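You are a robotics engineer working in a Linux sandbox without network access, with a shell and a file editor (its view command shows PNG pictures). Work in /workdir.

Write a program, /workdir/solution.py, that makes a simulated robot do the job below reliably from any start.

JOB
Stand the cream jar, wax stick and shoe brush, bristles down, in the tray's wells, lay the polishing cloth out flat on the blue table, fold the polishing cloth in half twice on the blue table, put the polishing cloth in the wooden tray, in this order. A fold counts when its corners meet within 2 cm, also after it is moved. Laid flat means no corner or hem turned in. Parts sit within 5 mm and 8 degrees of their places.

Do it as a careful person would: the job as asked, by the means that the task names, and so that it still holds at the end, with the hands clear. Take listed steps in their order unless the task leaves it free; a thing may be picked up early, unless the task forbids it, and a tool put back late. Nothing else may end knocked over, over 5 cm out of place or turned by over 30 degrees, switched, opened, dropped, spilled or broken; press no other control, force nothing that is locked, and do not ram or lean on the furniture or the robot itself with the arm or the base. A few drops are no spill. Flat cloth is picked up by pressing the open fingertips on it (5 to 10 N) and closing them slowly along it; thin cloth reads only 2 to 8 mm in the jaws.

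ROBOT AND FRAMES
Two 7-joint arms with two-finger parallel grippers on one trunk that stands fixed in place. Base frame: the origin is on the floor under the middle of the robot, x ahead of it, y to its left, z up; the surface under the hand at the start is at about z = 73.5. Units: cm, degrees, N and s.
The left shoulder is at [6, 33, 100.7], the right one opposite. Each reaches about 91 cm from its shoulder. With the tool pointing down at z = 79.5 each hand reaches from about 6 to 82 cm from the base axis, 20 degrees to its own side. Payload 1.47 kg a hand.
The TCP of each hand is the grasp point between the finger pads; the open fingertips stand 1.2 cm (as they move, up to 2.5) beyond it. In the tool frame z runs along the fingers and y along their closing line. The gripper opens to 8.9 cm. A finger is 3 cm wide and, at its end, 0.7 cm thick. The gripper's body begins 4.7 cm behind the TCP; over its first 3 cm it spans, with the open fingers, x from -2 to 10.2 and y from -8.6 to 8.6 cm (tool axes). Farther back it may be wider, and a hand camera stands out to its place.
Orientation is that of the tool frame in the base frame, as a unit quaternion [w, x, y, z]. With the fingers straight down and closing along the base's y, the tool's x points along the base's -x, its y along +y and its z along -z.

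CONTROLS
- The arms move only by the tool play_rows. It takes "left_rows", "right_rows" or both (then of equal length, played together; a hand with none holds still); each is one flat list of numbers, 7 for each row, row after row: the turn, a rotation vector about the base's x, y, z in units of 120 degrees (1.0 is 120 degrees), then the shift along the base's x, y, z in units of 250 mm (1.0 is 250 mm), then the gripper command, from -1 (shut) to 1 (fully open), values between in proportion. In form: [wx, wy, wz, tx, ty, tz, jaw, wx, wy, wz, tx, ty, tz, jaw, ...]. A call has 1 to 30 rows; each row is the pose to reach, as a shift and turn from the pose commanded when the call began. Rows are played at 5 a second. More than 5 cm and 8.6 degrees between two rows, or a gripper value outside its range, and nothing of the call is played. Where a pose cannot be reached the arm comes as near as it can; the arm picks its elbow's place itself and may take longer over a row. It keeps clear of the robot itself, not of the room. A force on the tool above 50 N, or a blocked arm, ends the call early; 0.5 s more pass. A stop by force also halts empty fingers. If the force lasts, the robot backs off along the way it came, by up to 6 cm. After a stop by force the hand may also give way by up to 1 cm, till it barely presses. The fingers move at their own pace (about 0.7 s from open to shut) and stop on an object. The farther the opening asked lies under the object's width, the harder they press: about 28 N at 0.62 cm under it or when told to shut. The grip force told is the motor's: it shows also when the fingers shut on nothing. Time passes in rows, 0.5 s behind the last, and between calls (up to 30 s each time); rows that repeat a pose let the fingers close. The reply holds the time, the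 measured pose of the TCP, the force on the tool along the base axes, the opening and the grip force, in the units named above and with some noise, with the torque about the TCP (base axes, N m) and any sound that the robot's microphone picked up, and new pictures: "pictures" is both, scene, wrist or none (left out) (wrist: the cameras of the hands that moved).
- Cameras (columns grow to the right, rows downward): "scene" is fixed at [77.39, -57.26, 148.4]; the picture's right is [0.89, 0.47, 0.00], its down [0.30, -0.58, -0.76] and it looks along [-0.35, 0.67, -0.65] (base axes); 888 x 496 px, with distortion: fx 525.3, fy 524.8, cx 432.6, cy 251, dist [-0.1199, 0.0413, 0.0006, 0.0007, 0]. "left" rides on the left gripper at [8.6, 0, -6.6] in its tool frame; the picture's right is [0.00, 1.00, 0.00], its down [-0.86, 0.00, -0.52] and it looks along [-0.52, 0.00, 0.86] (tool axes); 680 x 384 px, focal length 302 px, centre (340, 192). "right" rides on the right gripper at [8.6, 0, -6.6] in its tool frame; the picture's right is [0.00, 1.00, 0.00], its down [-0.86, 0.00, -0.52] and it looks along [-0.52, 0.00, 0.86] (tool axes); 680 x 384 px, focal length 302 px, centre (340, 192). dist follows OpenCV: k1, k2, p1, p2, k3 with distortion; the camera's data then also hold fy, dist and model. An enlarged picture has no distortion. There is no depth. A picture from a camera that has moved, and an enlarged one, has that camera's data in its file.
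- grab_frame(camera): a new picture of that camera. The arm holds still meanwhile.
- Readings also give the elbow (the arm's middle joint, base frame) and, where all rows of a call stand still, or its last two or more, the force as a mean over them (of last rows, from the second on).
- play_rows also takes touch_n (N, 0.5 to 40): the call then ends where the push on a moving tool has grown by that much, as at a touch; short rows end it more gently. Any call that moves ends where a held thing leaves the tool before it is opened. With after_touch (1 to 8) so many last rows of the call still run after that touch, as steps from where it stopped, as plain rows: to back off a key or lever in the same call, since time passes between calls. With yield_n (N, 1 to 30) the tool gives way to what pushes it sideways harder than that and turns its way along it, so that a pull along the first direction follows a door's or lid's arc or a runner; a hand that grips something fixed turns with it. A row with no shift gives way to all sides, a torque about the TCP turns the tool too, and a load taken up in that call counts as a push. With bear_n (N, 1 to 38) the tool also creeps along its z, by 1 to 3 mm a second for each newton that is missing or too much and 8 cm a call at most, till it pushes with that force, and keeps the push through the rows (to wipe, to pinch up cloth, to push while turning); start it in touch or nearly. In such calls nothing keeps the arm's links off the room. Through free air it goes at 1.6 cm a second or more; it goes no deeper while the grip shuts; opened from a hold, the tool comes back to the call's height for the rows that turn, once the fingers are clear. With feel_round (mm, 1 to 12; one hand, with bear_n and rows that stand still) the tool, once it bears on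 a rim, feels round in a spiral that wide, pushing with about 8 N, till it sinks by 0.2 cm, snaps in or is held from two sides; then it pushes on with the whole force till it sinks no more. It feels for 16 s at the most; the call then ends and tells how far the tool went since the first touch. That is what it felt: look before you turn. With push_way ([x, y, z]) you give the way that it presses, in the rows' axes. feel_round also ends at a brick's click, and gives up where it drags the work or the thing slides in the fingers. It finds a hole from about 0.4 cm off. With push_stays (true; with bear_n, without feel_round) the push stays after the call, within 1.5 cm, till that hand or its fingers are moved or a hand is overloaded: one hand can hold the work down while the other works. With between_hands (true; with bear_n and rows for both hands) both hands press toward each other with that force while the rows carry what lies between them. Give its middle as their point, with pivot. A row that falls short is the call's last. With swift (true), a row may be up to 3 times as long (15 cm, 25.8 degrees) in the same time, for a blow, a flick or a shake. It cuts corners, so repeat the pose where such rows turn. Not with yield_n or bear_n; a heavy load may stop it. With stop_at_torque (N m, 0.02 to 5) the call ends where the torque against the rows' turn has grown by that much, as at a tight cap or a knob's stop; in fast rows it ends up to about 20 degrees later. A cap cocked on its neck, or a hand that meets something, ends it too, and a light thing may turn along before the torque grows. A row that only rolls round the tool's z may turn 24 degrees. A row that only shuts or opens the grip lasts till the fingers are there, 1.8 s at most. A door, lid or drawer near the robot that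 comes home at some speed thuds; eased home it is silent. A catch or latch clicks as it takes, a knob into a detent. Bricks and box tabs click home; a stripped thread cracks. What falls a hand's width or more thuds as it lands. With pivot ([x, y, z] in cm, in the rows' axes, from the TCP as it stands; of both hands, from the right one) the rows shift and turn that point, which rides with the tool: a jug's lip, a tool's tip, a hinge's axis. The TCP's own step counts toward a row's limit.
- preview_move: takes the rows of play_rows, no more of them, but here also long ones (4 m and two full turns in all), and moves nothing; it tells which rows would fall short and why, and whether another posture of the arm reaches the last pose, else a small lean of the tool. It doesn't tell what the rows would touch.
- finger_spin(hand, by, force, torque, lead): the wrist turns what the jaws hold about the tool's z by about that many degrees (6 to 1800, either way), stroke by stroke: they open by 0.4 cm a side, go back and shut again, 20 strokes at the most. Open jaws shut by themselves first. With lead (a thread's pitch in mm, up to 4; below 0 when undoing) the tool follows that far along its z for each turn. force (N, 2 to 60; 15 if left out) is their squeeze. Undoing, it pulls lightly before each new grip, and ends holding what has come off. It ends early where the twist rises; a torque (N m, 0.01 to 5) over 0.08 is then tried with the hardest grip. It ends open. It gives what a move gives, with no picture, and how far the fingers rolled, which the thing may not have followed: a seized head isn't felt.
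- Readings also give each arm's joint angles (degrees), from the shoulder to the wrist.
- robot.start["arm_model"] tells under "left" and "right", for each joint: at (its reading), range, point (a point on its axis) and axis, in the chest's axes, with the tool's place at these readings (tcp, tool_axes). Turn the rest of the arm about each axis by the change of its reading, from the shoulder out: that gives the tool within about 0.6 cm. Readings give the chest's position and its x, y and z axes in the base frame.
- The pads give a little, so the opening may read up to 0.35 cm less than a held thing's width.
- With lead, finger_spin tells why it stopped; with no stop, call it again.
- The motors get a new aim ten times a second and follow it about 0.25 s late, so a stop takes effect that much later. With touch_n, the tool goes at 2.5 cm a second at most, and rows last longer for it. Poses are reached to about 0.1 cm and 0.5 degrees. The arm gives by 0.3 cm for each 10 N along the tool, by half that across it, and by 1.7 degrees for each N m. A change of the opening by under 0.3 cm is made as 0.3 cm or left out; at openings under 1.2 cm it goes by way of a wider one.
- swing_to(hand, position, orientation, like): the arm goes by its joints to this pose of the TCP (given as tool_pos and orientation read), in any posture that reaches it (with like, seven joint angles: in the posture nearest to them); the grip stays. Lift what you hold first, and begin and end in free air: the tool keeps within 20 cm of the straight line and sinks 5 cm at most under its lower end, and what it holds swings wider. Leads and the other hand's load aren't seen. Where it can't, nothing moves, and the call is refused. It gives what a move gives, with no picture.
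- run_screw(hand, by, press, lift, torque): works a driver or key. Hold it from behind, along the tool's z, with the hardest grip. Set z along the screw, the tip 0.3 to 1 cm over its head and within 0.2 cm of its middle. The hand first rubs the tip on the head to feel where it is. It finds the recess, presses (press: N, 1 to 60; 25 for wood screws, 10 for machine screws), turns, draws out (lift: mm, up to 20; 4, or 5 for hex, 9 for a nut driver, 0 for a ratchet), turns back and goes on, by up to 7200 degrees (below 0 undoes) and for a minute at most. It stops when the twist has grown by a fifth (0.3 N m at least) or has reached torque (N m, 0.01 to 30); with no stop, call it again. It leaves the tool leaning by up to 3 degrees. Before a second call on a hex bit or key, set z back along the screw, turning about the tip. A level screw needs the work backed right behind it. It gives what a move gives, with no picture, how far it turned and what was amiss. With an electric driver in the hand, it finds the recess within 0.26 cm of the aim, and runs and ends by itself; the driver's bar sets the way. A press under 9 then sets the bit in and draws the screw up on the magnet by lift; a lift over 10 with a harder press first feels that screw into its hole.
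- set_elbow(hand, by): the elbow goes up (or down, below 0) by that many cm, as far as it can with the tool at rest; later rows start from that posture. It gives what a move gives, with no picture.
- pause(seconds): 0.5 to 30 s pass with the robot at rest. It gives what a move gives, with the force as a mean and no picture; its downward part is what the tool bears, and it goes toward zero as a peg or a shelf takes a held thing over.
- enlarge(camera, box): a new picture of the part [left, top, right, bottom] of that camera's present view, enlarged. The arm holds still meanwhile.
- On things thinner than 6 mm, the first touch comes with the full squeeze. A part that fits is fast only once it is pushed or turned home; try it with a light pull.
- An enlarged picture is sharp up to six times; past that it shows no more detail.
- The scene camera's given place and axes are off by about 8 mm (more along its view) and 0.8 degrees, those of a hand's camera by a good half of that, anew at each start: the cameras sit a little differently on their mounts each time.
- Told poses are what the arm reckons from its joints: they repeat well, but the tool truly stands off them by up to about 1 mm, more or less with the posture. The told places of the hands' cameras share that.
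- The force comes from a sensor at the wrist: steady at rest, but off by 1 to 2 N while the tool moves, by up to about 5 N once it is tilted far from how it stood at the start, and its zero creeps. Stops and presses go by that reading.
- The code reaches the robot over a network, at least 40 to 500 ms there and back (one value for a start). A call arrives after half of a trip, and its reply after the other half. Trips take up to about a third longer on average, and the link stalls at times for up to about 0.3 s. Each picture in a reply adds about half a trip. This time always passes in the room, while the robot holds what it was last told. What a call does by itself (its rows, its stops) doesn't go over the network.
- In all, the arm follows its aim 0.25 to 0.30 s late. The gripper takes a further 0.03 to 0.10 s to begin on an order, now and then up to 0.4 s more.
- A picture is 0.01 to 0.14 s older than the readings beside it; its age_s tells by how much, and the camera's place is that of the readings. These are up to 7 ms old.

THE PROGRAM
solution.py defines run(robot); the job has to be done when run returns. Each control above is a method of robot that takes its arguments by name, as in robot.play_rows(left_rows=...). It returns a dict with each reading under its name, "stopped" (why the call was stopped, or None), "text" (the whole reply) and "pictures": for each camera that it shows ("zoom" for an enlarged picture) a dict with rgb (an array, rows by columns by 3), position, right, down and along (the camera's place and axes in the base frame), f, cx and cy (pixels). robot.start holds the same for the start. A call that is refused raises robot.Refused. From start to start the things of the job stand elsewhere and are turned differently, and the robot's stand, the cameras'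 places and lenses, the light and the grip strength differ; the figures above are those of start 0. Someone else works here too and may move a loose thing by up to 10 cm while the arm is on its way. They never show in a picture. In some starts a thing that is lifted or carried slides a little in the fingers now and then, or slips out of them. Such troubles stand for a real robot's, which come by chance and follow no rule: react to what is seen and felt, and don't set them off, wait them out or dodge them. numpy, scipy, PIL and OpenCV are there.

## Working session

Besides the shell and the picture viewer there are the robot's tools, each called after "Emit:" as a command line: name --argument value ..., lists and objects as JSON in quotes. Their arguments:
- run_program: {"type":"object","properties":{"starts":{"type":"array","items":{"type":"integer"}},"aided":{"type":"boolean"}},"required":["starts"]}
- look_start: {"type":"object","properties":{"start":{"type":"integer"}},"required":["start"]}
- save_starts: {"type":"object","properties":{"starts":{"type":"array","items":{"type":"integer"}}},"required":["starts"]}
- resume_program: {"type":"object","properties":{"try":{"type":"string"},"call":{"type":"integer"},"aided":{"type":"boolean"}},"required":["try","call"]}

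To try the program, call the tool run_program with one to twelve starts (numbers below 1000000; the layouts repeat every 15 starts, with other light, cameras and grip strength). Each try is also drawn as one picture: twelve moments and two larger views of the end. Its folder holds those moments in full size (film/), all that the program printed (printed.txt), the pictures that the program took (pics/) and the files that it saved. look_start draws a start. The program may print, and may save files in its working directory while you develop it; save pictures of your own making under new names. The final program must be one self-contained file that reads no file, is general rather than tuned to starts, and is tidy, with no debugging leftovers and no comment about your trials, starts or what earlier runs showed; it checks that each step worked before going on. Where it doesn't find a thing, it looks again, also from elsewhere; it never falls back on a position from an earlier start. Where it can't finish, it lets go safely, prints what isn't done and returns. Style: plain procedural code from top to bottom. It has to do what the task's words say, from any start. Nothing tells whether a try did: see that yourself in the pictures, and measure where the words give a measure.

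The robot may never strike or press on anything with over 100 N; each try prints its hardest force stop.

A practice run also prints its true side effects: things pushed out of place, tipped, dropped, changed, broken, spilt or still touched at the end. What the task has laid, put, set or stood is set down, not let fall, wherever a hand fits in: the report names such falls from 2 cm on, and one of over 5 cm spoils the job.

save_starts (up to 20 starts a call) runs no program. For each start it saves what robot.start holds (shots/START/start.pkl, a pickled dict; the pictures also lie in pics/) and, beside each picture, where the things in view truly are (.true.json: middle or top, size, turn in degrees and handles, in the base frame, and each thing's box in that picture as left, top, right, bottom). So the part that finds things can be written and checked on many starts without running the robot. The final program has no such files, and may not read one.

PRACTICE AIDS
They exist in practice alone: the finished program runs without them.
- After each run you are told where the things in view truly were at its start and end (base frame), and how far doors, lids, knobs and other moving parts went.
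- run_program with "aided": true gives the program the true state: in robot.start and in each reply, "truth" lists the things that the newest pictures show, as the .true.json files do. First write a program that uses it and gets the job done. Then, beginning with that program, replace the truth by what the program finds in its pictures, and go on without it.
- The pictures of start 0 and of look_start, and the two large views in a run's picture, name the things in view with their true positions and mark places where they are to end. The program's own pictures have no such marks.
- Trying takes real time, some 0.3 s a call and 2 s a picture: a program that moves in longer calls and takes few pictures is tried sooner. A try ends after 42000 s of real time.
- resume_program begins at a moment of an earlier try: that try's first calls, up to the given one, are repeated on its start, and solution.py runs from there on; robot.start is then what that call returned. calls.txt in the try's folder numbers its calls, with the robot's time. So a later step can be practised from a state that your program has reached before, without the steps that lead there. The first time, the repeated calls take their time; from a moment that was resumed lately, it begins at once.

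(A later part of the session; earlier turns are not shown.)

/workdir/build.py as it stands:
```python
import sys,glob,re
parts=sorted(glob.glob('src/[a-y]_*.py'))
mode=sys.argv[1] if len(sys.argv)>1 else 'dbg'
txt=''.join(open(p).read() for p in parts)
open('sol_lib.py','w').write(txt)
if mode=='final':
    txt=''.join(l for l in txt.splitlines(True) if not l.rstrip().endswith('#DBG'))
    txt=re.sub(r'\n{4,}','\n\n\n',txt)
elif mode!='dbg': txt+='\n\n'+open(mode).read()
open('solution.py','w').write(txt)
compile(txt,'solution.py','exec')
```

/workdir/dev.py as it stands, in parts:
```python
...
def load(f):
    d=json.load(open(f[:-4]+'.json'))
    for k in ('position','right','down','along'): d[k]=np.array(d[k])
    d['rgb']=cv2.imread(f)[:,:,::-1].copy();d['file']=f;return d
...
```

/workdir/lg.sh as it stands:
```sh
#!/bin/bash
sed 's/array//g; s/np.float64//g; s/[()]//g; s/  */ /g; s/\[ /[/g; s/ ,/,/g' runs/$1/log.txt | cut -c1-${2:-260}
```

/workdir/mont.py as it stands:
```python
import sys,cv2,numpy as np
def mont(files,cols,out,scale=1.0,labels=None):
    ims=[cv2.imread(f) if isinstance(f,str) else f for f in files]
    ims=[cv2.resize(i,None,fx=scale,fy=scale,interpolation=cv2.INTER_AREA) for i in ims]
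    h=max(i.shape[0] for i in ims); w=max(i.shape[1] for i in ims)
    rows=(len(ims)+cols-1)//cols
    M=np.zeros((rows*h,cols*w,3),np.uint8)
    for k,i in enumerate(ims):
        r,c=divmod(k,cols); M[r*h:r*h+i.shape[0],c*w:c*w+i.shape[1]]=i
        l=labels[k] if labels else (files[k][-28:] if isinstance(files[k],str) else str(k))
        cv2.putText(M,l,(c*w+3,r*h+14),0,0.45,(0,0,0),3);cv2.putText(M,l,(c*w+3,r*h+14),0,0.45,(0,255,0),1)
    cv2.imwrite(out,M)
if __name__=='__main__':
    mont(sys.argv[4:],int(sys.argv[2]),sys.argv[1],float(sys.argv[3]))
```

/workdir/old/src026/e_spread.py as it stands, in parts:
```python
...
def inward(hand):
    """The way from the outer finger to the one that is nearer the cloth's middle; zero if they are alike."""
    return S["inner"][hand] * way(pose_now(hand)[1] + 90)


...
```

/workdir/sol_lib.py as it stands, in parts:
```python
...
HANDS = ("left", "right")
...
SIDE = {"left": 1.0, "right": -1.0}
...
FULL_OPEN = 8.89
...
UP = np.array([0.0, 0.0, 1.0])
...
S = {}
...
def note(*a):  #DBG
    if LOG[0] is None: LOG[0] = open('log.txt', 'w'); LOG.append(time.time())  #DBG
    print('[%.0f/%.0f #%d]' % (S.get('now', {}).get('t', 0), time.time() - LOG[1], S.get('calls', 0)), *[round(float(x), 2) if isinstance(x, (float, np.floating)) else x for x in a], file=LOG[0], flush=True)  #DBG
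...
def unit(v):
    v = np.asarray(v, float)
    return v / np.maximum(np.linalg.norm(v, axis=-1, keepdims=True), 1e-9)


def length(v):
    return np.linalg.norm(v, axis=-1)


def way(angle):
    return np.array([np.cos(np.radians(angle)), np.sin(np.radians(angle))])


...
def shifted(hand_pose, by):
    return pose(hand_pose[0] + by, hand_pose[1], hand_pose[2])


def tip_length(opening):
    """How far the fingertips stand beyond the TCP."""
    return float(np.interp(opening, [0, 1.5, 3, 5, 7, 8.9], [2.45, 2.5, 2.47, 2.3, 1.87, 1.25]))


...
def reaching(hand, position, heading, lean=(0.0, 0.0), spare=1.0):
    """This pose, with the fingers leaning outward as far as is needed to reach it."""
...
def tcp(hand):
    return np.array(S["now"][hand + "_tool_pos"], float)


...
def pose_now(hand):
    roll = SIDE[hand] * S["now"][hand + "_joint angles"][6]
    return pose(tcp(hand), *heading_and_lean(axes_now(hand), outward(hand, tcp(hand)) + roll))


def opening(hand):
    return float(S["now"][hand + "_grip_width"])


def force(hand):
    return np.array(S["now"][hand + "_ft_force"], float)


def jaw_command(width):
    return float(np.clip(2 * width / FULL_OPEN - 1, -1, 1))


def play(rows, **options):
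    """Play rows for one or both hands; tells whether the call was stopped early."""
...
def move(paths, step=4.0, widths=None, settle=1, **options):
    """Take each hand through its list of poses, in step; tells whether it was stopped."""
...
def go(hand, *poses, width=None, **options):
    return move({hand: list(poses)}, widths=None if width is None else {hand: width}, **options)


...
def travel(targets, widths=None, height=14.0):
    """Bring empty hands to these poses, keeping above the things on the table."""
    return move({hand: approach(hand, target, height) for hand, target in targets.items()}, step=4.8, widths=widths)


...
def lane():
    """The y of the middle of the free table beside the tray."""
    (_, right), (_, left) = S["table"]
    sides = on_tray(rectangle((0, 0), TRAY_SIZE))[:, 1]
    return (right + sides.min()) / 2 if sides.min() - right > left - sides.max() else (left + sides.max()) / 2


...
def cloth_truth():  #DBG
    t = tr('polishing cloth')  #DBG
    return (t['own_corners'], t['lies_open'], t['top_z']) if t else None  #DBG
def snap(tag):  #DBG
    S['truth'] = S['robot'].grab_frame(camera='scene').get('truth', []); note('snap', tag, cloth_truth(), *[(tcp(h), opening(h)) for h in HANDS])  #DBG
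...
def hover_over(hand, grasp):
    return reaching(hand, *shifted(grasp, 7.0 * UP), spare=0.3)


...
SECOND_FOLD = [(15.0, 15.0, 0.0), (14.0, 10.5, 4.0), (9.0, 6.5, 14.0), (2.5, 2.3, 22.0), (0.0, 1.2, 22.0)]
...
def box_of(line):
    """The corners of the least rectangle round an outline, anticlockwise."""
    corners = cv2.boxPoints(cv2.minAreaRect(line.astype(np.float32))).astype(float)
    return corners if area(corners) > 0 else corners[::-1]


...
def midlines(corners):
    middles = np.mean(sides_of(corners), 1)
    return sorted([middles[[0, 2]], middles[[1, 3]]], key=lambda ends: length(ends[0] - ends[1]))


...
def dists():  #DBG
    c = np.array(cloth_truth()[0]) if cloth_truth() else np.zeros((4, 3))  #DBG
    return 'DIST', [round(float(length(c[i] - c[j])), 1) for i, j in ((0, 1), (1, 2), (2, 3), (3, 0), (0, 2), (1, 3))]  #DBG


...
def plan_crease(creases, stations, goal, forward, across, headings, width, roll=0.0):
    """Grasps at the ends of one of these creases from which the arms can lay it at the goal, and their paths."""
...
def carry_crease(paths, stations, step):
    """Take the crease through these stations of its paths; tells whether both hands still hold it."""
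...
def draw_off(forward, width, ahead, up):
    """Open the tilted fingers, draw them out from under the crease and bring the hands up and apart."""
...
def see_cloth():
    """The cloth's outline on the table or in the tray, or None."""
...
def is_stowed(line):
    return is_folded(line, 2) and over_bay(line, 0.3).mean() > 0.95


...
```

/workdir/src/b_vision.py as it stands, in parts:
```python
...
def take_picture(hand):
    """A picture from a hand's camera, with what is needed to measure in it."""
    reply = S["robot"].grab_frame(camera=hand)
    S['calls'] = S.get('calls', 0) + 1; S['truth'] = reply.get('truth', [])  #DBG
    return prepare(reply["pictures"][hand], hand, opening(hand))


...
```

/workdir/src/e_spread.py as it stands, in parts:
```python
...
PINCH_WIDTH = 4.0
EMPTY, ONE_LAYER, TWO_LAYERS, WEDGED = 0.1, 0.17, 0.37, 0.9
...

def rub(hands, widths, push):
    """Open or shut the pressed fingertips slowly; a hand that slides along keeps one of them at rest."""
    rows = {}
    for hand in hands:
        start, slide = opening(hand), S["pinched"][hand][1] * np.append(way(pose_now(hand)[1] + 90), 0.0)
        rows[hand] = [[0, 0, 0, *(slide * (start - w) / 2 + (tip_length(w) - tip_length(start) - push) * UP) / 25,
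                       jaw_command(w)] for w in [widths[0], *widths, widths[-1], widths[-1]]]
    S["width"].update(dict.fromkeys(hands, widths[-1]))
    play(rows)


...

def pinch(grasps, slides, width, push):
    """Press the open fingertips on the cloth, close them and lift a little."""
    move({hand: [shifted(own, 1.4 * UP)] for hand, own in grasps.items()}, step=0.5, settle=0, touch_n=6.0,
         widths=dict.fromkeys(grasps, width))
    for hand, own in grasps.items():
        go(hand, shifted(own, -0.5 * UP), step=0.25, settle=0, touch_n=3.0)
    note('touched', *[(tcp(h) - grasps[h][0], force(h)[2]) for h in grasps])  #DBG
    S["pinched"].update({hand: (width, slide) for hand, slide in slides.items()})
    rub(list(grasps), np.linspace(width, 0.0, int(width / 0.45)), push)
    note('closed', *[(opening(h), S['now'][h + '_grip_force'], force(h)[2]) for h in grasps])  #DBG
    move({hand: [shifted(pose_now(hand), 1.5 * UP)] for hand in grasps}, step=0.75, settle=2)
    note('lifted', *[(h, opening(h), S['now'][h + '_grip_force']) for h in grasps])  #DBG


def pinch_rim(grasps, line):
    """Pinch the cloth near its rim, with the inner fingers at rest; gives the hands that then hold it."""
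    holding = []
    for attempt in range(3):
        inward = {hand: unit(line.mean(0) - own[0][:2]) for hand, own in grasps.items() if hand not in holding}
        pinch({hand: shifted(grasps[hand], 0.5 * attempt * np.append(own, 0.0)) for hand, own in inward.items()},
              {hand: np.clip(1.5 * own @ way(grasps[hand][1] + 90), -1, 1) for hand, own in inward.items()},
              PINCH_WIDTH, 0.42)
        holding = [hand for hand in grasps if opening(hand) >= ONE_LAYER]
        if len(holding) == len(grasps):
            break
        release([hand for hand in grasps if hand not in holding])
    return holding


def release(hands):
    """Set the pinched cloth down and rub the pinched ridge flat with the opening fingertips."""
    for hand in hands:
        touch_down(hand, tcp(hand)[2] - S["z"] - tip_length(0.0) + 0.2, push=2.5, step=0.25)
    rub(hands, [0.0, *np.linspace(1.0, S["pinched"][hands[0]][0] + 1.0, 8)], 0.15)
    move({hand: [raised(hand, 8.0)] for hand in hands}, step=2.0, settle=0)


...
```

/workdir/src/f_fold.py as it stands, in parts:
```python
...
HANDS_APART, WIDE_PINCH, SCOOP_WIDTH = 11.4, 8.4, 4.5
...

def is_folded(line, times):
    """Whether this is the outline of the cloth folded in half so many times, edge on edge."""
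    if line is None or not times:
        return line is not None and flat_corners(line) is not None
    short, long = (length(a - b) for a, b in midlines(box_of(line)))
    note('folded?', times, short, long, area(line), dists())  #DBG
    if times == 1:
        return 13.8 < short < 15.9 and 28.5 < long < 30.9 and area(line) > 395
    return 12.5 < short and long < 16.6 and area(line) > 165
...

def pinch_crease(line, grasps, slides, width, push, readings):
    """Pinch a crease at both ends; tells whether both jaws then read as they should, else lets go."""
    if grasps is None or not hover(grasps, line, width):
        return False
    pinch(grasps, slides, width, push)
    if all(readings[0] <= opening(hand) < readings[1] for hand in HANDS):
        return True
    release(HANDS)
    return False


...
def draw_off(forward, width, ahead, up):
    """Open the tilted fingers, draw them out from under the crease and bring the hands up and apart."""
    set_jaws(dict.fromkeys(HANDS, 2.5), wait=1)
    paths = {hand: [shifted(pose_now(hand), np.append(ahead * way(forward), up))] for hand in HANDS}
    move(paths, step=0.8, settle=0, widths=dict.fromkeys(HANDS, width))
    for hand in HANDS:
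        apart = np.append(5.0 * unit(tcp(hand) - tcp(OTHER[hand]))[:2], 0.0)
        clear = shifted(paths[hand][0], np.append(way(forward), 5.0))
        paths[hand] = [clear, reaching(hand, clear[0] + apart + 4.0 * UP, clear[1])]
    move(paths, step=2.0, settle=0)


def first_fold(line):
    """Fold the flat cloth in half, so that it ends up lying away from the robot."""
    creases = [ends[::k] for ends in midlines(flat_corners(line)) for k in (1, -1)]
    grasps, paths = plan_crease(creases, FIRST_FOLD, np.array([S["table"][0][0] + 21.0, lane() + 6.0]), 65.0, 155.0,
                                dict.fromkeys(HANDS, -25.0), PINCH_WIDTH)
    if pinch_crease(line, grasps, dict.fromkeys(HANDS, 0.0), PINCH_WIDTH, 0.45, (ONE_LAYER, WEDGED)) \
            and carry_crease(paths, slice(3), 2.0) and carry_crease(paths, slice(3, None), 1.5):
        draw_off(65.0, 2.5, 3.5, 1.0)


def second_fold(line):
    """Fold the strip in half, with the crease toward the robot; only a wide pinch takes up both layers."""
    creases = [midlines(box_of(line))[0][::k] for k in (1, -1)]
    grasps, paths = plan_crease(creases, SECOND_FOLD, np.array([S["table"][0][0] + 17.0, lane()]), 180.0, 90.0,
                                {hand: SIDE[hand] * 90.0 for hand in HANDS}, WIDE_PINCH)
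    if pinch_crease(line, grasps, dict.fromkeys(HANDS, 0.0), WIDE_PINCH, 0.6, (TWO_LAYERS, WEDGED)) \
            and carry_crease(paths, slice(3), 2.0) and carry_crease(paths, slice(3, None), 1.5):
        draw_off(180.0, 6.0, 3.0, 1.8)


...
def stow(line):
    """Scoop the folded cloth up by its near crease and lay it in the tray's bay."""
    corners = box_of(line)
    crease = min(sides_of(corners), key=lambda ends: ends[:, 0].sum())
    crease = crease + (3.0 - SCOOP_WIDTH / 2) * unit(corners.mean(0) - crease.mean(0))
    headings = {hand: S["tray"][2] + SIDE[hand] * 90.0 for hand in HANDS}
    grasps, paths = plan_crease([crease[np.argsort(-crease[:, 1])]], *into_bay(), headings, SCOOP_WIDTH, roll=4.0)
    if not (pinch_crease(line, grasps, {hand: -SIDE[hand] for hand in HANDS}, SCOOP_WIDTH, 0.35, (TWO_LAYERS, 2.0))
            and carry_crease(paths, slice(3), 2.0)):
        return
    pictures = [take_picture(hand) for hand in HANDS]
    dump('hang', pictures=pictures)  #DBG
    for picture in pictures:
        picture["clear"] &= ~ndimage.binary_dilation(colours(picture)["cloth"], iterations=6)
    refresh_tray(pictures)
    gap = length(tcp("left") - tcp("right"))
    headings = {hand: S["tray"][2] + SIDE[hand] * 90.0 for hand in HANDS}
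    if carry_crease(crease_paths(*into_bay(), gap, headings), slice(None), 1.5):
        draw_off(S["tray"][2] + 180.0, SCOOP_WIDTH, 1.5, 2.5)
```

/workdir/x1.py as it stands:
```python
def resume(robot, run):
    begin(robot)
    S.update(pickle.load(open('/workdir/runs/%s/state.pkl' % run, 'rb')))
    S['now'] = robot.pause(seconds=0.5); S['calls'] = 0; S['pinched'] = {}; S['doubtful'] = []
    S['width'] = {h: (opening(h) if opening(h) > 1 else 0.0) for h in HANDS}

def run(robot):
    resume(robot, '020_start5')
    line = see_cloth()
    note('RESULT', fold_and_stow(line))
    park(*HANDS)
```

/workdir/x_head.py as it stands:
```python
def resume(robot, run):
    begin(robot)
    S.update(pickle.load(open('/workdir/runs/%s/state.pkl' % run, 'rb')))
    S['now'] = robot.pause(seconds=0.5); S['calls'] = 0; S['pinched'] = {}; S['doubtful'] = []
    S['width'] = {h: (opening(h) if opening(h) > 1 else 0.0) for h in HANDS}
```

View /workdir/tmp/a.png

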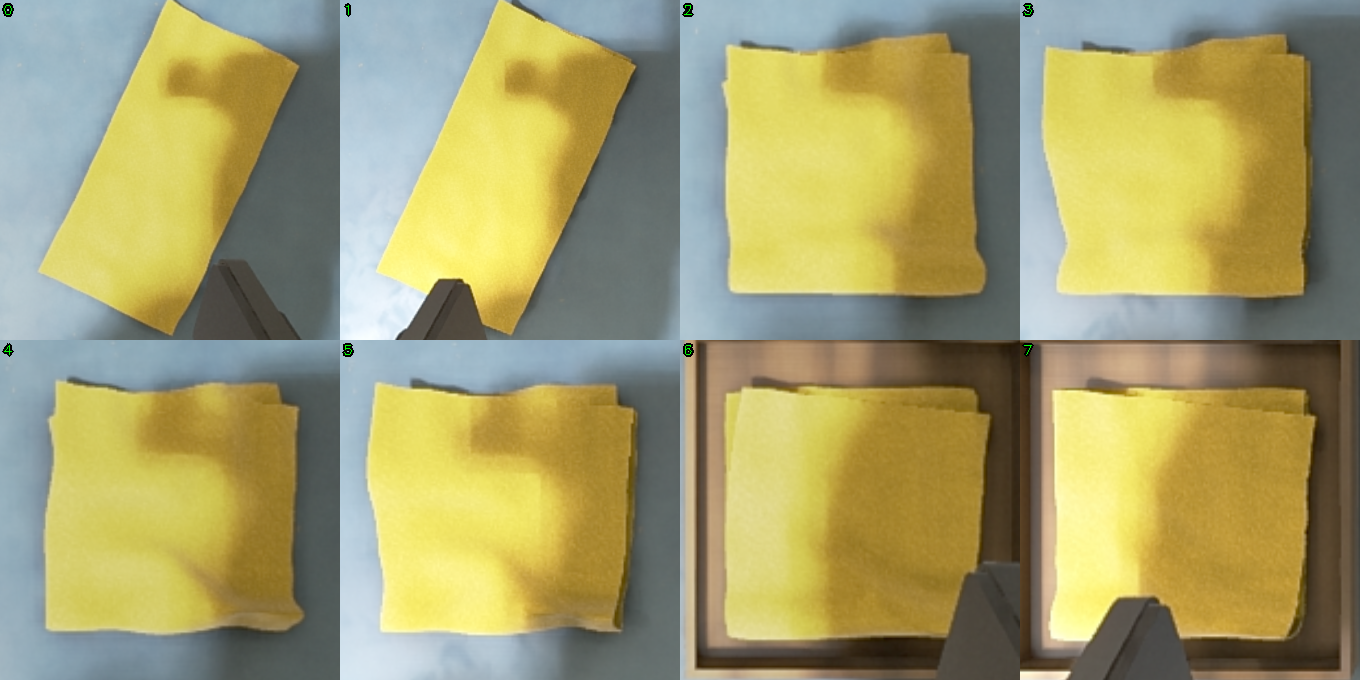

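```bash
cd /workdir && sed -n 194,202p runs/038_start5/calls.txt; cat > xlib2.py <<'EOF'
def edgeshot(hand, tag):
    p = S.get('pic') or take_picture(hand); S['pic'] = p
    c = p['centre'] + np.array([0, 302 * np.tan(np.arctan2(7.0, 8.4) - np.radians(31)) * 1.0])
    r = S['robot'].enlarge(camera=hand, box=[int(c[0]-170), int(c[1]-60), int(c[0]+170), int(c[1]+130)])
    im = (255 * (r['pictures']['zoom']['rgb'][:, :, ::-1] / 255.) ** 0.6).astype(np.uint8)
    cv2.imwrite('cu_%03d_%s.png' % (S['calls'], '%s_%.2f_%.0f_f%.0f' % (tag, opening(hand), S['now'][hand + '_grip_force'], force(hand)[2])), im)

def rubs(steps):
    rows = {}
    for hand, own in steps.items():
        start = opening(hand)
        rows[hand] = [[0, 0, 0, 0, 0, (tip_length(w) - tip_length(start) - p) / 25, jaw_command(w)] for w, p in own]
        S['width'][hand] = own[-1][0]
    play(rows)

def closing(w, push, n=None, to=0.0):
    return [(w, push)] + [(x, push) for x in np.linspace(w, to, n or int((w - to) / 0.45))] + [(to, push)] * 2

def setup(widths, line=None):
    line = pickle.load(open('/workdir/runs/038_start5/d021_see.pkl', 'rb'))['line'] if line is None else line
    creases = [midlines(box_of(line))[0][::k] for k in (1, -1)]
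    grasps, paths = plan_crease(creases, SECOND_FOLD, np.array([S["table"][0][0] + 17.0, lane()]), 180.0, 90.0, {hand: SIDE[hand] * 90.0 for hand in HANDS}, 8.4)
    grasps = {h: shifted(g, (tip_length(widths[h]) - tip_length(8.4)) * UP) for h, g in grasps.items()}
    travel({hand: hover_over(hand, own) for hand, own in grasps.items()}, widths, height=10.0)
    move({hand: [shifted(own, 1.4 * UP)] for hand, own in grasps.items()}, step=0.8, settle=1)
    return grasps, paths

def touch(hand, g):
    go(hand, shifted(g, -0.5 * UP), step=0.25, settle=0, touch_n=3.0)

def finish(paths):
    move({hand: [shifted(pose_now(hand), 1.5 * UP)] for hand in HANDS}, step=0.75, settle=2); edgeshot('right', 'l')
    note('lifted', *[(h, opening(h), S['now'][h + '_grip_force']) for h in HANDS])
    carry_crease(paths, slice(3), 2.0); edgeshot('right', 'h')
    carry_crease(paths, slice(3, None), 1.5)
    draw_off(180.0, 6.0, 3.0, 1.8)
    snap('end'); note('END', dists(), cloth_truth()[0])
EOF
cat x_head.py xlib2.py - > x1.py <<'EOF'

def run(robot):
    resume(robot, '020_start5')
    grasps, paths = setup({'left': 8.4, 'right': 8.4})
    go('right', shifted(grasps['right'], 3.5 * UP))
    touch('left', grasps['left'])
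    rubs({'left': closing(8.4, 0.6)}); edgeshot('right', 'a'); snap('a'); note(opening('left'), dists())
    go('left', shifted(pose_now('left'), 1.5 * UP), step=0.5); edgeshot('right', 'b'); snap('b'); note(opening('left'), dists())
    go('right', shifted(grasps['right'], 0.4 * UP), step=0.5); edgeshot('right', 'c')
    rubs({'right': closing(8.4, 0.0, to=3.0)}); edgeshot('right', 'd')
    rubs({'right': closing(3.0, 0.0)}); edgeshot('right', 'e'); snap('e'); note(opening('right'), dists())
    go('right', shifted(pose_now('right'), (tcp('left')[2] - tcp('right')[2]) * UP), step=0.5)
    finish(paths)
EOF
python3 build.py x1.py; cat cu.py
```

```text
194 397.7 s play_rows
195 399.4 s play_rows
196 400.2 s play_rows
197 401.1 s play_rows
198 402.0 s play_rows
199 402.8 s play_rows
200 406.1 s play_rows
201 406.4 s grab_frame
202 406.6 s grab_frame
import cv2,glob,sys,numpy as np
from mont import mont
fs=sorted(glob.glob('runs/%s/cu_*'%sys.argv[1]))
mont([cv2.resize(cv2.imread(f),None,fx=0.55,fy=0.55,interpolation=cv2.INTER_AREA) for f in fs],min(int(sys.argv[2]) if len(sys.argv)>2 else 5,len(fs)),'tmp/a.png',1,[f.split('cu_')[1][:-4] for f in fs])
```

Emit:
resume_program --try "038_start5" --call 200 --aided true

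```text
start 5: the program ran to its end; ended at 464 s after 32 calls; force stops 0; side effects: none; picture: runs/039_start5/film.png
truly, at the start (base frame, cm): shoe brush middle [73.2, 22.4, 75.2], turned 158.0 degrees; cream jar middle [67.4, 2.7, 75.5], turned -8.0 degrees; wax stick middle [73.4, 12.5, 76.4], turned -149.0 degrees; polishing cloth middle [78.1, -8.3, 75.5], its own corners [[72.6, 1.1, 73.6], [76.4, -8.7, 73.6], [87.0, -17.2, 69.8], [72.0, -7.4, 73.6]], 24% lying open; blue table top [59.0, 0.5, 73.5], turned 0.0 degrees; wooden tray top [48.5, 20.0, 74.1], turned -90.0 degrees; ninth strap end middle [58.6, -38.8, 82.3], turned to 125.0 degrees (shut 0.0, open 125.0); small punch middle [39.8, 40.0, 76.5], turned -90.0 degrees; small punch middle [44.2, 40.0, 76.5], turned -90.0 degrees; small punch middle [35.4, 40.0, 76.5], turned -90.0 degrees; first strap end middle [62.2, -38.3, 82.2], turned to 125.0 degrees (shut 0.0, open 125.0); medium punch middle [48.6, 40.0, 76.5], turned -90.0 degrees; wooden tray middle [52.0, 20.0, 74.8], turned -90.0 degrees; medium punch middle [37.6, 44.0, 76.5], turned -90.0 degrees; large punch middle [42.0, 44.0, 76.5], turned -90.0 degrees; medium punch middle [46.4, 44.0, 76.5], turned -90.0 degrees
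truly, at the end (base frame, cm): shoe brush middle [61.8, 24.6, 75.8], turned 90.0 degrees; cream jar middle [61.8, 16.9, 76.1], turned -98.0 degrees; wax stick middle [61.8, 12.2, 77.0], turned 121.0 degrees; polishing cloth middle [55.5, -11.1, 74.5], its own corners [[64.1, -16.8, 73.6], [61.0, -18.5, 73.7], [59.8, -18.8, 73.7], [62.7, -17.7, 74.1]], 25% lying open; blue table top [59.0, 0.5, 73.5], turned 0.0 degrees; wooden tray top [48.5, 20.0, 74.1], turned -90.0 degrees; ninth strap end middle [58.6, -38.8, 82.3], turned to 125.0 degrees (shut 0.0, open 125.0); wooden tray middle [52.0, 20.0, 74.8], turned -90.0 degrees; moulded upper middle [61.2, -42.1, 78.1], turned 0.0 degrees; eighth strap end middle [58.6, -45.2, 82.3], turned to 125.0 degrees (shut 0.0, open 125.0); toe rest middle [60.3, -42.0, 75.3], turned 0.0 degrees; seventh strap end middle [62.9, -45.6, 82.2], turned to 125.0 degrees (shut 0.0, open 125.0); sixth strap end middle [65.4, -45.2, 82.2], turned to 125.0 degrees (shut 0.0, open 125.0); fifth strap end middle [67.5, -43.8, 82.2], turned to 125.0 degrees (shut 0.0, open 125.0); small punch middle [44.2, 40.0, 76.5], turned -90.0 degrees; medium punch middle [48.6, 40.0, 76.5], turned -90.0 degrees
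truly, parts that move: ninth strap end turns from 0 (shut) to 125 (open) degrees: 125 at the start, 125 to 125 on the way, 125 at the end; first strap end turns from 0 (shut) to 125 (open) degrees: 125 at the start, 125 to 125 on the way, 125 at the end; eighth strap end turns from 0 (shut) to 125 (open) degrees: 125 at the start, 125 to 125 on the way, 125 at the end; seventh strap end turns from 0 (shut) to 125 (open) degrees: 125 at the start, 125 to 125 on the way, 125 at the end; sixth strap end turns from 0 (shut) to 125 (open) degrees: 125 at the start, 125 to 125 on the way, 125 at the end; fifth strap end turns from 0 (shut) to 125 (open) degrees: 125 at the start, 125 to 125 on the way, 125 at the end
```

```bash
cd /workdir && ./lg.sh 039_start5 200 | cut -c1-170; python3 cu.py 039_start5 4
```

```text
[428/0 #6] snap a [[64.7, -19.4, 73.6], [39.7, -9.6, 73.6], [39.3, -9.4, 73.8], [64.0, -19.9, 74.2]], 0.42, 76.9 [55.99, -5.46, 76.15], 0.64 [50.95, -15.54, 78.4 ], 8.4
[428/0 #6] 0.64 'DIST', [26.9, 0.5, 26.8, 1.0, 27.3, 26.4]
[430/9 #7] snap b [[64.8, -19.1, 73.7], [39.5, -9.6, 73.6], [39.1, -9.4, 73.8], [64.0, -19.6, 74.2]], 0.42, 77.5 [55.81, -5.29, 77.03], 0.6 [50.96, -15.54, 78.39], 8.4
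[430/9 #7] 0.6 'DIST', [27.0, 0.5, 26.9, 1.1, 27.5, 26.5]
[446/65 #10] snap e [[62.1, -20.4, 73.6], [42.3, -14.6, 73.6], [42.1, -14.6, 73.8], [60.4, -20.7, 74.0]], 0.37, 77.6 [55.81, -5.29, 77.03], 0.6 [50.94, -15.62, 76.42], 1.
[446/65 #10] 1.04 'DIST', [20.6, 0.3, 19.3, 1.8, 20.8, 19.1]
[449/78 #12] lifted 'left', 0.6, 6.9 'right', 1.04, 25.6
[454/100 #13] snap carried [[68.1, -17.2, 76.5], [68.4, -18.6, 79.1], [67.1, -19.0, 79.8], [69.3, -17.9, 78.4]], 0.1, 91.8 [66.75, -5.02, 90.88], 0.43 [67.01, -16.62, 90.
[454/100 #13] 'DIST', [3.0, 1.5, 2.8, 2.4, 3.9, 1.3]
[459/124 #14] snap carried [[64.0, -16.8, 73.6], [60.8, -18.4, 73.7], [59.8, -18.8, 73.7], [62.6, -17.7, 74.1]], 0.23, 77.8 [51.12, -5.21, 77. ], 0.43 [51.07, -16.54, 76.
[459/124 #14] 'DIST', [3.6, 1.1, 3.0, 1.7, 4.7, 2.0]
[464/132 #17] snap end [[64.1, -16.8, 73.6], [61.0, -18.5, 73.7], [59.8, -18.8, 73.7], [62.7, -17.7, 74.1]], 0.25, 77.3 [47.17, -0.22, 87.79], 6.03 [47.02, -21.63, 87.67]
[464/132 #17] END 'DIST', [3.5, 1.2, 3.1, 1.7, 4.7, 1.9] [[64.1, -16.8, 73.6], [61.0, -18.5, 73.7], [59.8, -18.8, 73.7], [62.7, -17.7, 74.1]]
```

View /workdir/tmp/a.png

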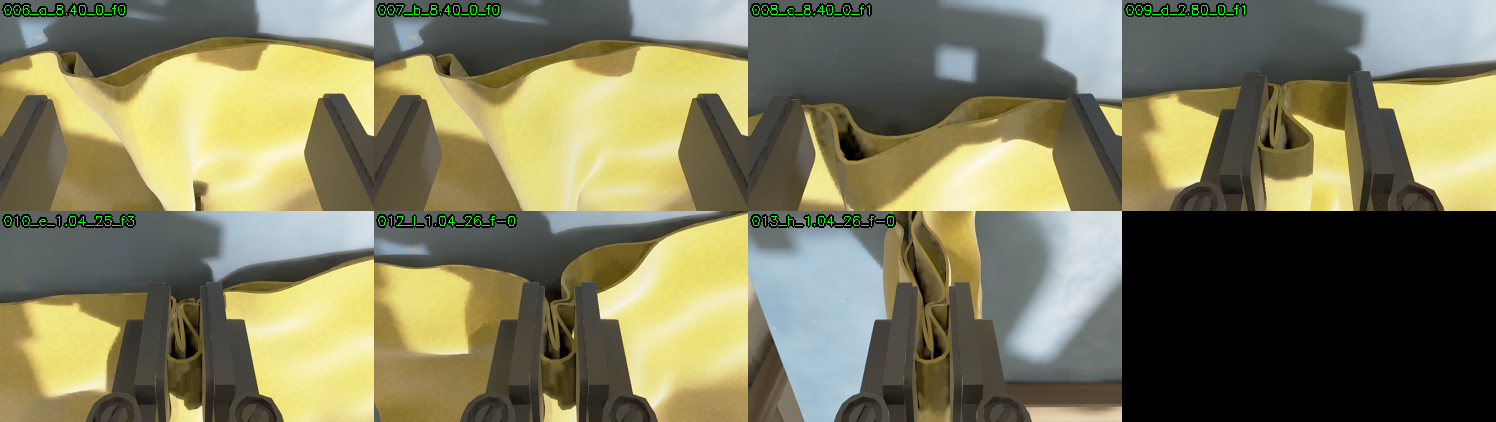

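```bash
cd /workdir && cat >> xlib2.py <<'EOF'

def chords():
    S['truth'] = S['robot'].grab_frame(camera='scene').get('truth', [])
    c = np.array(cloth_truth()[0])[:, :2]
    u = unit(c[0] - c[1]); n = np.array([-u[1], u[0]])
    return 'bottom %.1f top %.1f' % (length(c[0] - c[1]), length(c[2] - c[3])), 'ends', np.array([(c[3] - c[0]) @ u, (c[3] - c[0]) @ n]), np.array([(c[2] - c[1]) @ u, (c[2] - c[1]) @ n])

def trial(grasps, tag, steps):
    widths = {h: steps[h][0][0] for h in HANDS}
    gs = {h: shifted(g, (tip_length(widths[h]) - tip_length(8.4)) * UP) for h, g in grasps.items()}
    move({hand: [shifted(own, 1.4 * UP)] for hand, own in gs.items()}, step=0.8, settle=2, widths=widths)
    note(tag, 'before', chords())
    for h in HANDS: touch(h, gs[h])
    rubs(steps)
    note(tag, 'closed', chords(), *[(opening(h), force(h)[2]) for h in HANDS]); edgeshot('right', tag)
    rubs({h: [(0.0, 0.0)] * 2 + [(x, 0.0) for x in np.linspace(1.0, min(widths[h] + 0.4, 8.85), 10)] + [(min(widths[h] + 0.4, 8.85), 0.0)] * 2 for h in HANDS})
    move({hand: [shifted(pose_now(hand), 2.5 * UP)] for hand in HANDS}, step=1.0, settle=1)
EOF
cat x_head.py xlib2.py - > x1.py <<'EOF'

def run(robot):
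    resume(robot, '020_start5')
    grasps, paths = setup({'left': 8.4, 'right': 8.4})
    trial(grasps, 'r.15', {'left': closing(8.4, 0.6), 'right': closing(8.4, 0.15)})
    trial(grasps, 'r0', {'left': closing(8.4, 0.6), 'right': closing(8.4, 0.0)})
    trial(grasps, 'r.3', {'left': closing(8.4, 0.6), 'right': closing(8.4, 0.3)})
    trial(grasps, 'w6r.15', {'left': closing(6.0, 0.5), 'right': closing(6.0, 0.15)})
    trial(grasps, 'r1.1', {'left': closing(8.4, 0.6), 'right': closing(8.4, 1.1)})
    trial(grasps, 'r.6', {'left': closing(8.4, 0.6), 'right': closing(8.4, 0.6)})
    note(chords())
EOF
python3 build.py x1.py
```

```text
(no output)
```

Emit:
resume_program --try "038_start5" --call 200 --aided true

```text
start 5: the program ran to its end; ended at 580 s after 60 calls; force stops 0; side effects: none; picture: runs/040_start5/film.png
truly, at the start (base frame, cm): shoe brush middle [73.2, 22.4, 75.2], turned 158.0 degrees; cream jar middle [67.4, 2.7, 75.5], turned -8.0 degrees; wax stick middle [73.4, 12.5, 76.4], turned -149.0 degrees; polishing cloth middle [78.1, -8.3, 75.5], its own corners [[72.6, 1.1, 73.6], [76.4, -8.7, 73.6], [87.0, -17.2, 69.8], [72.0, -7.4, 73.6]], 24% lying open; blue table top [59.0, 0.5, 73.5], turned 0.0 degrees; wooden tray top [48.5, 20.0, 74.1], turned -90.0 degrees; ninth strap end middle [58.6, -38.8, 82.3], turned to 125.0 degrees (shut 0.0, open 125.0); small punch middle [39.8, 40.0, 76.5], turned -90.0 degrees; small punch middle [44.2, 40.0, 76.5], turned -90.0 degrees; small punch middle [35.4, 40.0, 76.5], turned -90.0 degrees; first strap end middle [62.2, -38.3, 82.2], turned to 125.0 degrees (shut 0.0, open 125.0); medium punch middle [48.6, 40.0, 76.5], turned -90.0 degrees; wooden tray middle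 [52.0, 20.0, 74.8], turned -90.0 degrees; medium punch middle [37.6, 44.0, 76.5], turned -90.0 degrees; large punch middle [42.0, 44.0, 76.5], turned -90.0 degrees; medium punch middle [46.4, 44.0, 76.5], turned -90.0 degrees
truly, at the end (base frame, cm): shoe brush middle [61.8, 24.6, 75.8], turned 90.0 degrees; cream jar middle [61.8, 16.9, 76.1], turned -98.0 degrees; wax stick middle [61.8, 12.2, 77.0], turned 121.0 degrees; polishing cloth middle [53.3, -10.7, 73.9], its own corners [[62.5, -23.4, 73.7], [38.5, -12.1, 73.6], [38.0, -11.7, 73.7], [60.7, -23.2, 74.0]], 50% lying open; blue table top [59.0, 0.5, 73.5], turned 0.0 degrees; wooden tray top [48.5, 20.0, 74.1], turned -90.0 degrees; wooden tray middle [52.0, 20.0, 74.8], turned -90.0 degrees; moulded upper middle [61.2, -42.1, 78.1], turned 0.0 degrees; toe rest middle [60.3, -42.0, 75.3], turned 0.0 degrees; seventh strap end middle [62.9, -45.6, 82.2], turned to 125.0 degrees (shut 0.0, open 125.0); fifth strap end middle [67.5, -43.8, 82.2], turned to 125.0 degrees (shut 0.0, open 125.0); sixth strap end middle [65.4, -45.2, 82.2], turned to 125.0 degrees (shut 0.0, open 125.0); filled outsole middle [78.0, -46.0, 74.2], turned -90.0 degrees
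truly, parts that move: ninth strap end turns from 0 (shut) to 125 (open) degrees: 125 at the start, 125 to 125 on the way, 125 at the end; first strap end turns from 0 (shut) to 125 (open) degrees: 125 at the start, 125 to 125 on the way, 125 at the end; eighth strap end turns from 0 (shut) to 125 (open) degrees: 125 at the start, 125 to 125 on the way, 125 at the end; seventh strap end turns from 0 (shut) to 125 (open) degrees: 125 at the start, 125 to 125 on the way, 125 at the end; fifth strap end turns from 0 (shut) to 125 (open) degrees: 125 at the start, 125 to 125 on the way, 125 at the end; sixth strap end turns from 0 (shut) to 125 (open) degrees: 125 at the start, 125 to 125 on the way, 125 at the end
```

```bash
cd /workdir && ./lg.sh 040_start5 200 | cut -c1-170; python3 cu.py 040_start5 3
```

```text
[416/0 #3] r.15 before 'bottom 29.5 top 29.5', 'ends', [-0.57, -0.69], [-0.59, -0.15]
[432/47 #6] r.15 closed 'bottom 22.9 top 22.2', 'ends', [-1.24, -0.9 ], [-0.5, -0.12] 0.41, 8.8 0.8, 3.4
[439/67 #9] !! stopped in row 4 left hand: the held thing left the tool; the commanded pose is now the measured one
[441/68 #10] r0 before 'bottom 29.6 top 29.0', 'ends', [-1.14, -0.87], [-0.54, -0.03]
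[452/104 #13] r0 closed 'bottom 22.8 top 21.9', 'ends', [-1.38, -0.81], [-0.49, -0.14] 0.43, 8.2 0.48, 2.8
[458/124 #15] !! stopped in row 4 left hand: the held thing left the tool; the commanded pose is now the measured one
[460/125 #16] r.3 before 'bottom 29.0 top 28.0', 'ends', [-1.39, -0.8 ], [-0.45, 0. ]
[476/178 #19] r.3 closed 'bottom 22.0 top 20.7', 'ends', [-1.46, -0.87], [-0.22, -0. ] 0.69, 7.9 0.8, 4.5
[482/199 #21] !! stopped in row 4 left hand: the held thing left the tool; the commanded pose is now the measured one
[483/200 #22] w6r.15 before 'bottom 29.2 top 28.1', 'ends', [-1.35, -0.88], [-0.27, 0.09]
[498/246 #25] w6r.15 closed 'bottom 25.0 top 21.8', 'ends', [-1.61, -1.02], [1.56, -1.12] 0.52, 5.7 0.41, 7.5
[505/264 #28] r1.1 before 'bottom 28.8 top 25.6', 'ends', [-1.59, -0.84], [1.58, -1.04]
[535/396 #31] r1.1 closed 'bottom 21.4 top 19.7', 'ends', [-1.6, -0.82], [0.16, -0.37] 0.64, 8.1 0.84, 17.8
[555/451 #33] !! stopped in row 4 left hand: the held thing left the tool; the commanded pose is now the measured one
[556/453 #34] r.6 before 'bottom 26.1 top 24.8', 'ends', [-1.72, -0.58], [-0.4, -0.08]
[572/515 #37] r.6 closed 'bottom 18.8 top 17.8', 'ends', [-1.71, -0.59], [-0.67, 0.01] 1.16, 8.2 0.64, 9.4
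[579/542 #39] !! stopped in row 4 left hand: the held thing left the tool; the commanded pose is now the measured one
[579/543 #39] 'bottom 26.5 top 25.4', 'ends', [-1.71, -0.59], [-0.62, 0.15]
```

View /workdir/tmp/a.png

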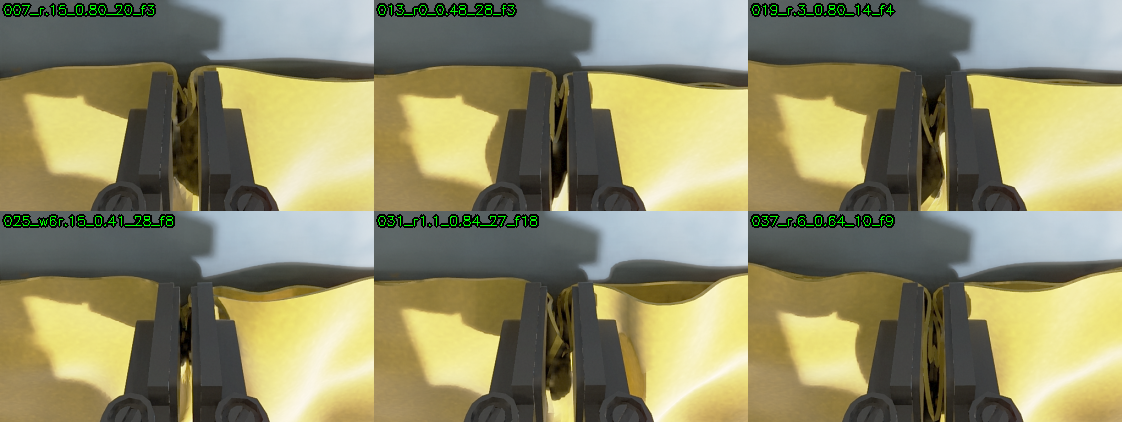

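```bash
cd /workdir && cat > ed.py <<'EOF'
def sub(path, old, new, count=1):
    path='src/'+path
    t=open(path).read(); assert t.count(old)>=1, (path, old); open(path,'w').write(t.replace(old,new,count))
EOF
python3 - <<'EOF'
from ed import sub
sub('e_spread.py','''def rub(hands, widths, push):
    """Open or shut the pressed fingertips slowly; a hand that slides along keeps one of them at rest."""
    rows = {}
    for hand in hands:
''','''def rub(pushes, widths):
    """Open or shut the fingertips slowly, pressed down so far; a hand that slides keeps one of them at rest."""
    rows = {}
    for hand, push in pushes.items():
''')
sub('e_spread.py','S["width"].update(dict.fromkeys(hands, widths[-1]))','S["width"].update(dict.fromkeys(pushes, widths[-1]))')
sub('e_spread.py','def pinch(grasps, slides, width, push):','def pinch(grasps, width, pushes, slides):')
sub('e_spread.py','rub(list(grasps), np.linspace(width, 0.0, int(width / 0.45)), push)','rub(dict(zip(grasps, pushes)), np.linspace(width, 0.0, int(width / 0.45)))')
sub('e_spread.py','S["pinched"].update({hand: (width, slide) for hand, slide in slides.items()})','S["pinched"].update({hand: (width, slide) for hand, slide in zip(grasps, slides)})')
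sub('e_spread.py','''              {hand: np.clip(1.5 * own @ way(grasps[hand][1] + 90), -1, 1) for hand, own in inward.items()},
              PINCH_WIDTH, 0.42)''','''              PINCH_WIDTH, (0.42, 0.42),
              [np.clip(1.5 * own @ way(grasps[hand][1] + 90), -1, 1) for hand, own in inward.items()])''')
sub('e_spread.py','''    rub(hands, [0.0, *np.linspace(1.0, S["pinched"][hands[0]][0] + 1.0, 8)], 0.15)''','''    rub(dict.fromkeys(hands, 0.12), [0.0, *np.linspace(1.0, min(S["pinched"][hands[0]][0] + 1.0, FULL_OPEN), 8)])''')
sub('f_fold.py','def pinch_crease(line, grasps, slides, width, push, readings):','def pinch_crease(line, grasps, readings, width, pushes, slides=(0.0, 0.0)):')
sub('f_fold.py','    pinch(grasps, slides, width, push)','    pinch(grasps, width, pushes, slides)')
sub('f_fold.py','pinch_crease(line, grasps, dict.fromkeys(HANDS, 0.0), PINCH_WIDTH, 0.45, (ONE_LAYER, WEDGED))','pinch_crease(line, grasps, (ONE_LAYER, WEDGED), PINCH_WIDTH, (0.45, 0.45))')
sub('f_fold.py','pinch_crease(line, grasps, dict.fromkeys(HANDS, 0.0), WIDE_PINCH, 0.6, (TWO_LAYERS, WEDGED))','pinch_crease(line, grasps, (TWO_LAYERS, WEDGED), WIDE_PINCH, (0.55, 0.1))')
sub('f_fold.py','pinch_crease(line, grasps, {hand: -SIDE[hand] for hand in HANDS}, SCOOP_WIDTH, 0.35, (TWO_LAYERS, 2.0))','pinch_crease(line, grasps, (TWO_LAYERS, 2.0), SCOOP_WIDTH, (0.35, 0.35), (-1.0, 1.0))')
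sub('f_fold.py','''    """Fold the strip in half, with the crease toward the robot; only a wide pinch takes up both layers."""
    creases = [midlines(box_of(line))[0][::k] for k in (1, -1)]
    grasps, paths = plan_crease(creases,''','''    """Fold the strip in half, with the crease toward the robot.

    Only a wide pinch takes up both layers; at the open side it is light, or the upper layer slides on the lower.
    """
    creases = [left_first(midlines(box_of(line))[0])]
    grasps, paths = plan_crease(creases,''')
sub('f_fold.py','[crease[np.argsort(-crease[:, 1])]]','[left_first(crease)]')
sub('f_fold.py','''def is_folded(''','''def left_first(ends):
    return ends[np.argsort(-ends[:, 1])]


def is_folded(''')
sub('f_fold.py','''        clear = shifted(paths[hand][0], np.append(way(forward), 5.0))
''','''        clear = reaching(hand, *shifted(paths[hand][0], np.append(way(forward), 5.0)))
''')
EOF
cat x_head.py - > x1.py <<'EOF'

def run(robot):
    resume(robot, '020_start5')
    line = pickle.load(open('/workdir/runs/038_start5/d021_see.pkl', 'rb'))['line']
    second_fold(line); line = see_cloth(); is_folded(line, 2)
    stow(line); line = see_cloth(); note(is_stowed(line))
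EOF
python3 build.py x1.py
```

```text
(no output)
```

Emit:
resume_program --try "038_start5" --call 200 --aided true

```text
start 5: the program ran to its end; ended at 481 s after 34 calls; force stops 0; side effects: none; picture: runs/041_start5/film.png
truly, at the start (base frame, cm): shoe brush middle [73.2, 22.4, 75.2], turned 158.0 degrees; cream jar middle [67.4, 2.7, 75.5], turned -8.0 degrees; wax stick middle [73.4, 12.5, 76.4], turned -149.0 degrees; polishing cloth middle [78.1, -8.3, 75.5], its own corners [[72.6, 1.1, 73.6], [76.4, -8.7, 73.6], [87.0, -17.2, 69.8], [72.0, -7.4, 73.6]], 24% lying open; blue table top [59.0, 0.5, 73.5], turned 0.0 degrees; wooden tray top [48.5, 20.0, 74.1], turned -90.0 degrees; ninth strap end middle [58.6, -38.8, 82.3], turned to 125.0 degrees (shut 0.0, open 125.0); small punch middle [39.8, 40.0, 76.5], turned -90.0 degrees; small punch middle [44.2, 40.0, 76.5], turned -90.0 degrees; small punch middle [35.4, 40.0, 76.5], turned -90.0 degrees; first strap end middle [62.2, -38.3, 82.2], turned to 125.0 degrees (shut 0.0, open 125.0); medium punch middle [48.6, 40.0, 76.5], turned -90.0 degrees; wooden tray middle [52.0, 20.0, 74.8], turned -90.0 degrees; medium punch middle [37.6, 44.0, 76.5], turned -90.0 degrees; large punch middle [42.0, 44.0, 76.5], turned -90.0 degrees; medium punch middle [46.4, 44.0, 76.5], turned -90.0 degrees
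truly, at the end (base frame, cm): shoe brush middle [61.8, 24.6, 75.8], turned 90.0 degrees; cream jar middle [61.8, 16.9, 76.1], turned -98.0 degrees; wax stick middle [61.8, 12.2, 77.0], turned 121.0 degrees; polishing cloth middle [56.6, -11.1, 74.3], its own corners [[63.5, -18.1, 73.6], [64.3, -14.6, 73.6], [62.7, -18.7, 73.6], [61.9, -19.1, 73.9]], 25% lying open; blue table top [59.0, 0.5, 73.5], turned 0.0 degrees; wooden tray top [48.5, 20.0, 74.1], turned -90.0 degrees; ninth strap end middle [58.6, -38.8, 82.3], turned to 125.0 degrees (shut 0.0, open 125.0); first strap end middle [62.2, -38.3, 82.2], turned to 125.0 degrees (shut 0.0, open 125.0); second strap end middle [64.5, -38.3, 82.2], turned to 125.0 degrees (shut 0.0, open 125.0); eighth strap end middle [58.6, -45.2, 82.3], turned to 125.0 degrees (shut 0.0, open 125.0); third strap end middle [67.0, -38.7, 82.2], turned to 125.0 degrees (shut 0.0, open 125.0); seventh strap end middle [62.9, -45.6, 82.2], turned to 125.0 degrees (shut 0.0, open 125.0); moulded upper middle [61.2, -42.1, 78.1], turned 0.0 degrees; fourth strap end middle [68.9, -41.2, 82.2], turned to 125.0 degrees (shut 0.0, open 125.0); wooden tray middle [52.0, 20.0, 74.8], turned -90.0 degrees; sixth strap end middle [65.4, -45.2, 82.2], turned to 125.0 degrees (shut 0.0, open 125.0)
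truly, parts that move: ninth strap end turns from 0 (shut) to 125 (open) degrees: 125 at the start, 125 to 125 on the way, 125 at the end; first strap end turns from 0 (shut) to 125 (open) degrees: 125 at the start, 125 to 125 on the way, 125 at the end; eighth strap end turns from 0 (shut) to 125 (open) degrees: 125 at the start, 125 to 125 on the way, 125 at the end; seventh strap end turns from 0 (shut) to 125 (open) degrees: 125 at the start, 125 to 125 on the way, 125 at the end; fifth strap end turns from 0 (shut) to 125 (open) degrees: 125 at the start, 125 to 125 on the way, 125 at the end; sixth strap end turns from 0 (shut) to 125 (open) degrees: 125 at the start, 125 to 125 on the way, 125 at the end; second strap end turns from 0 (shut) to 125 (open) degrees: 125 at the start, 125 to 125 on the way, 125 at the end; third strap end turns from 0 (shut) to 125 (open) degrees: 125 at the start, 125 to 125 on the way, 125 at the end
```

```bash
cd /workdir && ./lg.sh 041_start5 200 | grep -v snap| cut -c1-170
```

```text
[412/0 #2] bare 0.0
[420/11 #5] touched [0.01, -0.06, 0.25], 1.0 [0.05, 0.07, 0.34], 1.7
[431/58 #6] closed 0.64, 7.5, 7.3 0.52, 6.7, 4.1
[433/65 #7] lifted 'left', 0.6, 7.5 'right', 0.48, 6.8
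[437/81 #8] 'DIST', [4.1, 4.9, 3.3, 3.8, 0.9, 7.5]
[442/103 #9] 'DIST', [3.6, 4.5, 0.9, 2.0, 1.2, 5.1]
[452/115 #15] LOOK [[63.7, -17.9, 73.6], [64.3, -14.4, 73.6], [62.6, -18.6, 73.6], [62.1, -19.0, 73.9]], 0.26, 76.3
[452/115 #15] folded? 2 15.27 15.6 215.6 'DIST', [3.6, 4.5, 0.7, 2.0, 1.3, 5.1]
[457/118 #17] bare 0.0
[464/134 #20] touched [0.01, -0.04, 0.23], 0.6 [0.05, 0.01, 0.35], 2.3
[468/151 #21] closed 0.43, 28.0, 7.4 0.43, 27.6, 8.6
[470/160 #22] lifted 'left', 0.36, 28.2 'right', 0.43, 27.8
[481/192 #29] LOOK [[63.5, -18.1, 73.6], [64.3, -14.6, 73.6], [62.7, -18.7, 73.6], [61.9, -19.1, 73.9]], 0.25, 76.3
[481/192 #29] folded? 2 14.91 15.76 207.9 'DIST', [3.6, 4.4, 0.9, 1.9, 1.0, 5.1]
[481/192 #29] False
```

```bash
cd /workdir && ./lg.sh 041_start5 200 | grep  snap| cut -c1-200; ls runs/041_start5/pics; python3 - <<'EOF'
import cv2,glob
from mont import mont
fs=sorted(glob.glob('runs/041_start5/pics/*scene.png'))[1:]
ims=[cv2.resize(cv2.imread(f)[40:300,250:560],None,fx=2,fy=2) for f in fs]
mont(ims,len(ims),'tmp/a.png',1)
EOF
```

```text
[437/81 #8] snap carried [[67.4, -17.6, 76.2], [66.1, -14.5, 73.8], [67.4, -18.1, 76.9], [70.2, -18.6, 78.5]], 0.08, 91.3 [66.84, -5.06, 90.89], 0.6 [67.06, -16.59, 90.87], 0.48
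[442/103 #9] snap carried [[63.6, -17.9, 73.6], [64.2, -14.4, 73.6], [62.6, -18.6, 73.6], [61.9, -18.9, 74.0]], 0.22, 77.3 [51.03, -5.23, 76.96], 0.43 [51.08, -16.56, 77.04], 0.48
245_left.json
245_left.png
253_scene.json
253_scene.png
255_scene.json
255_scene.png
260_left.json
260_left.png
261_right.json
261_right.png
264_left.json
264_left.png
276_left.json
276_left.png
277_right.json
277_right.png
```

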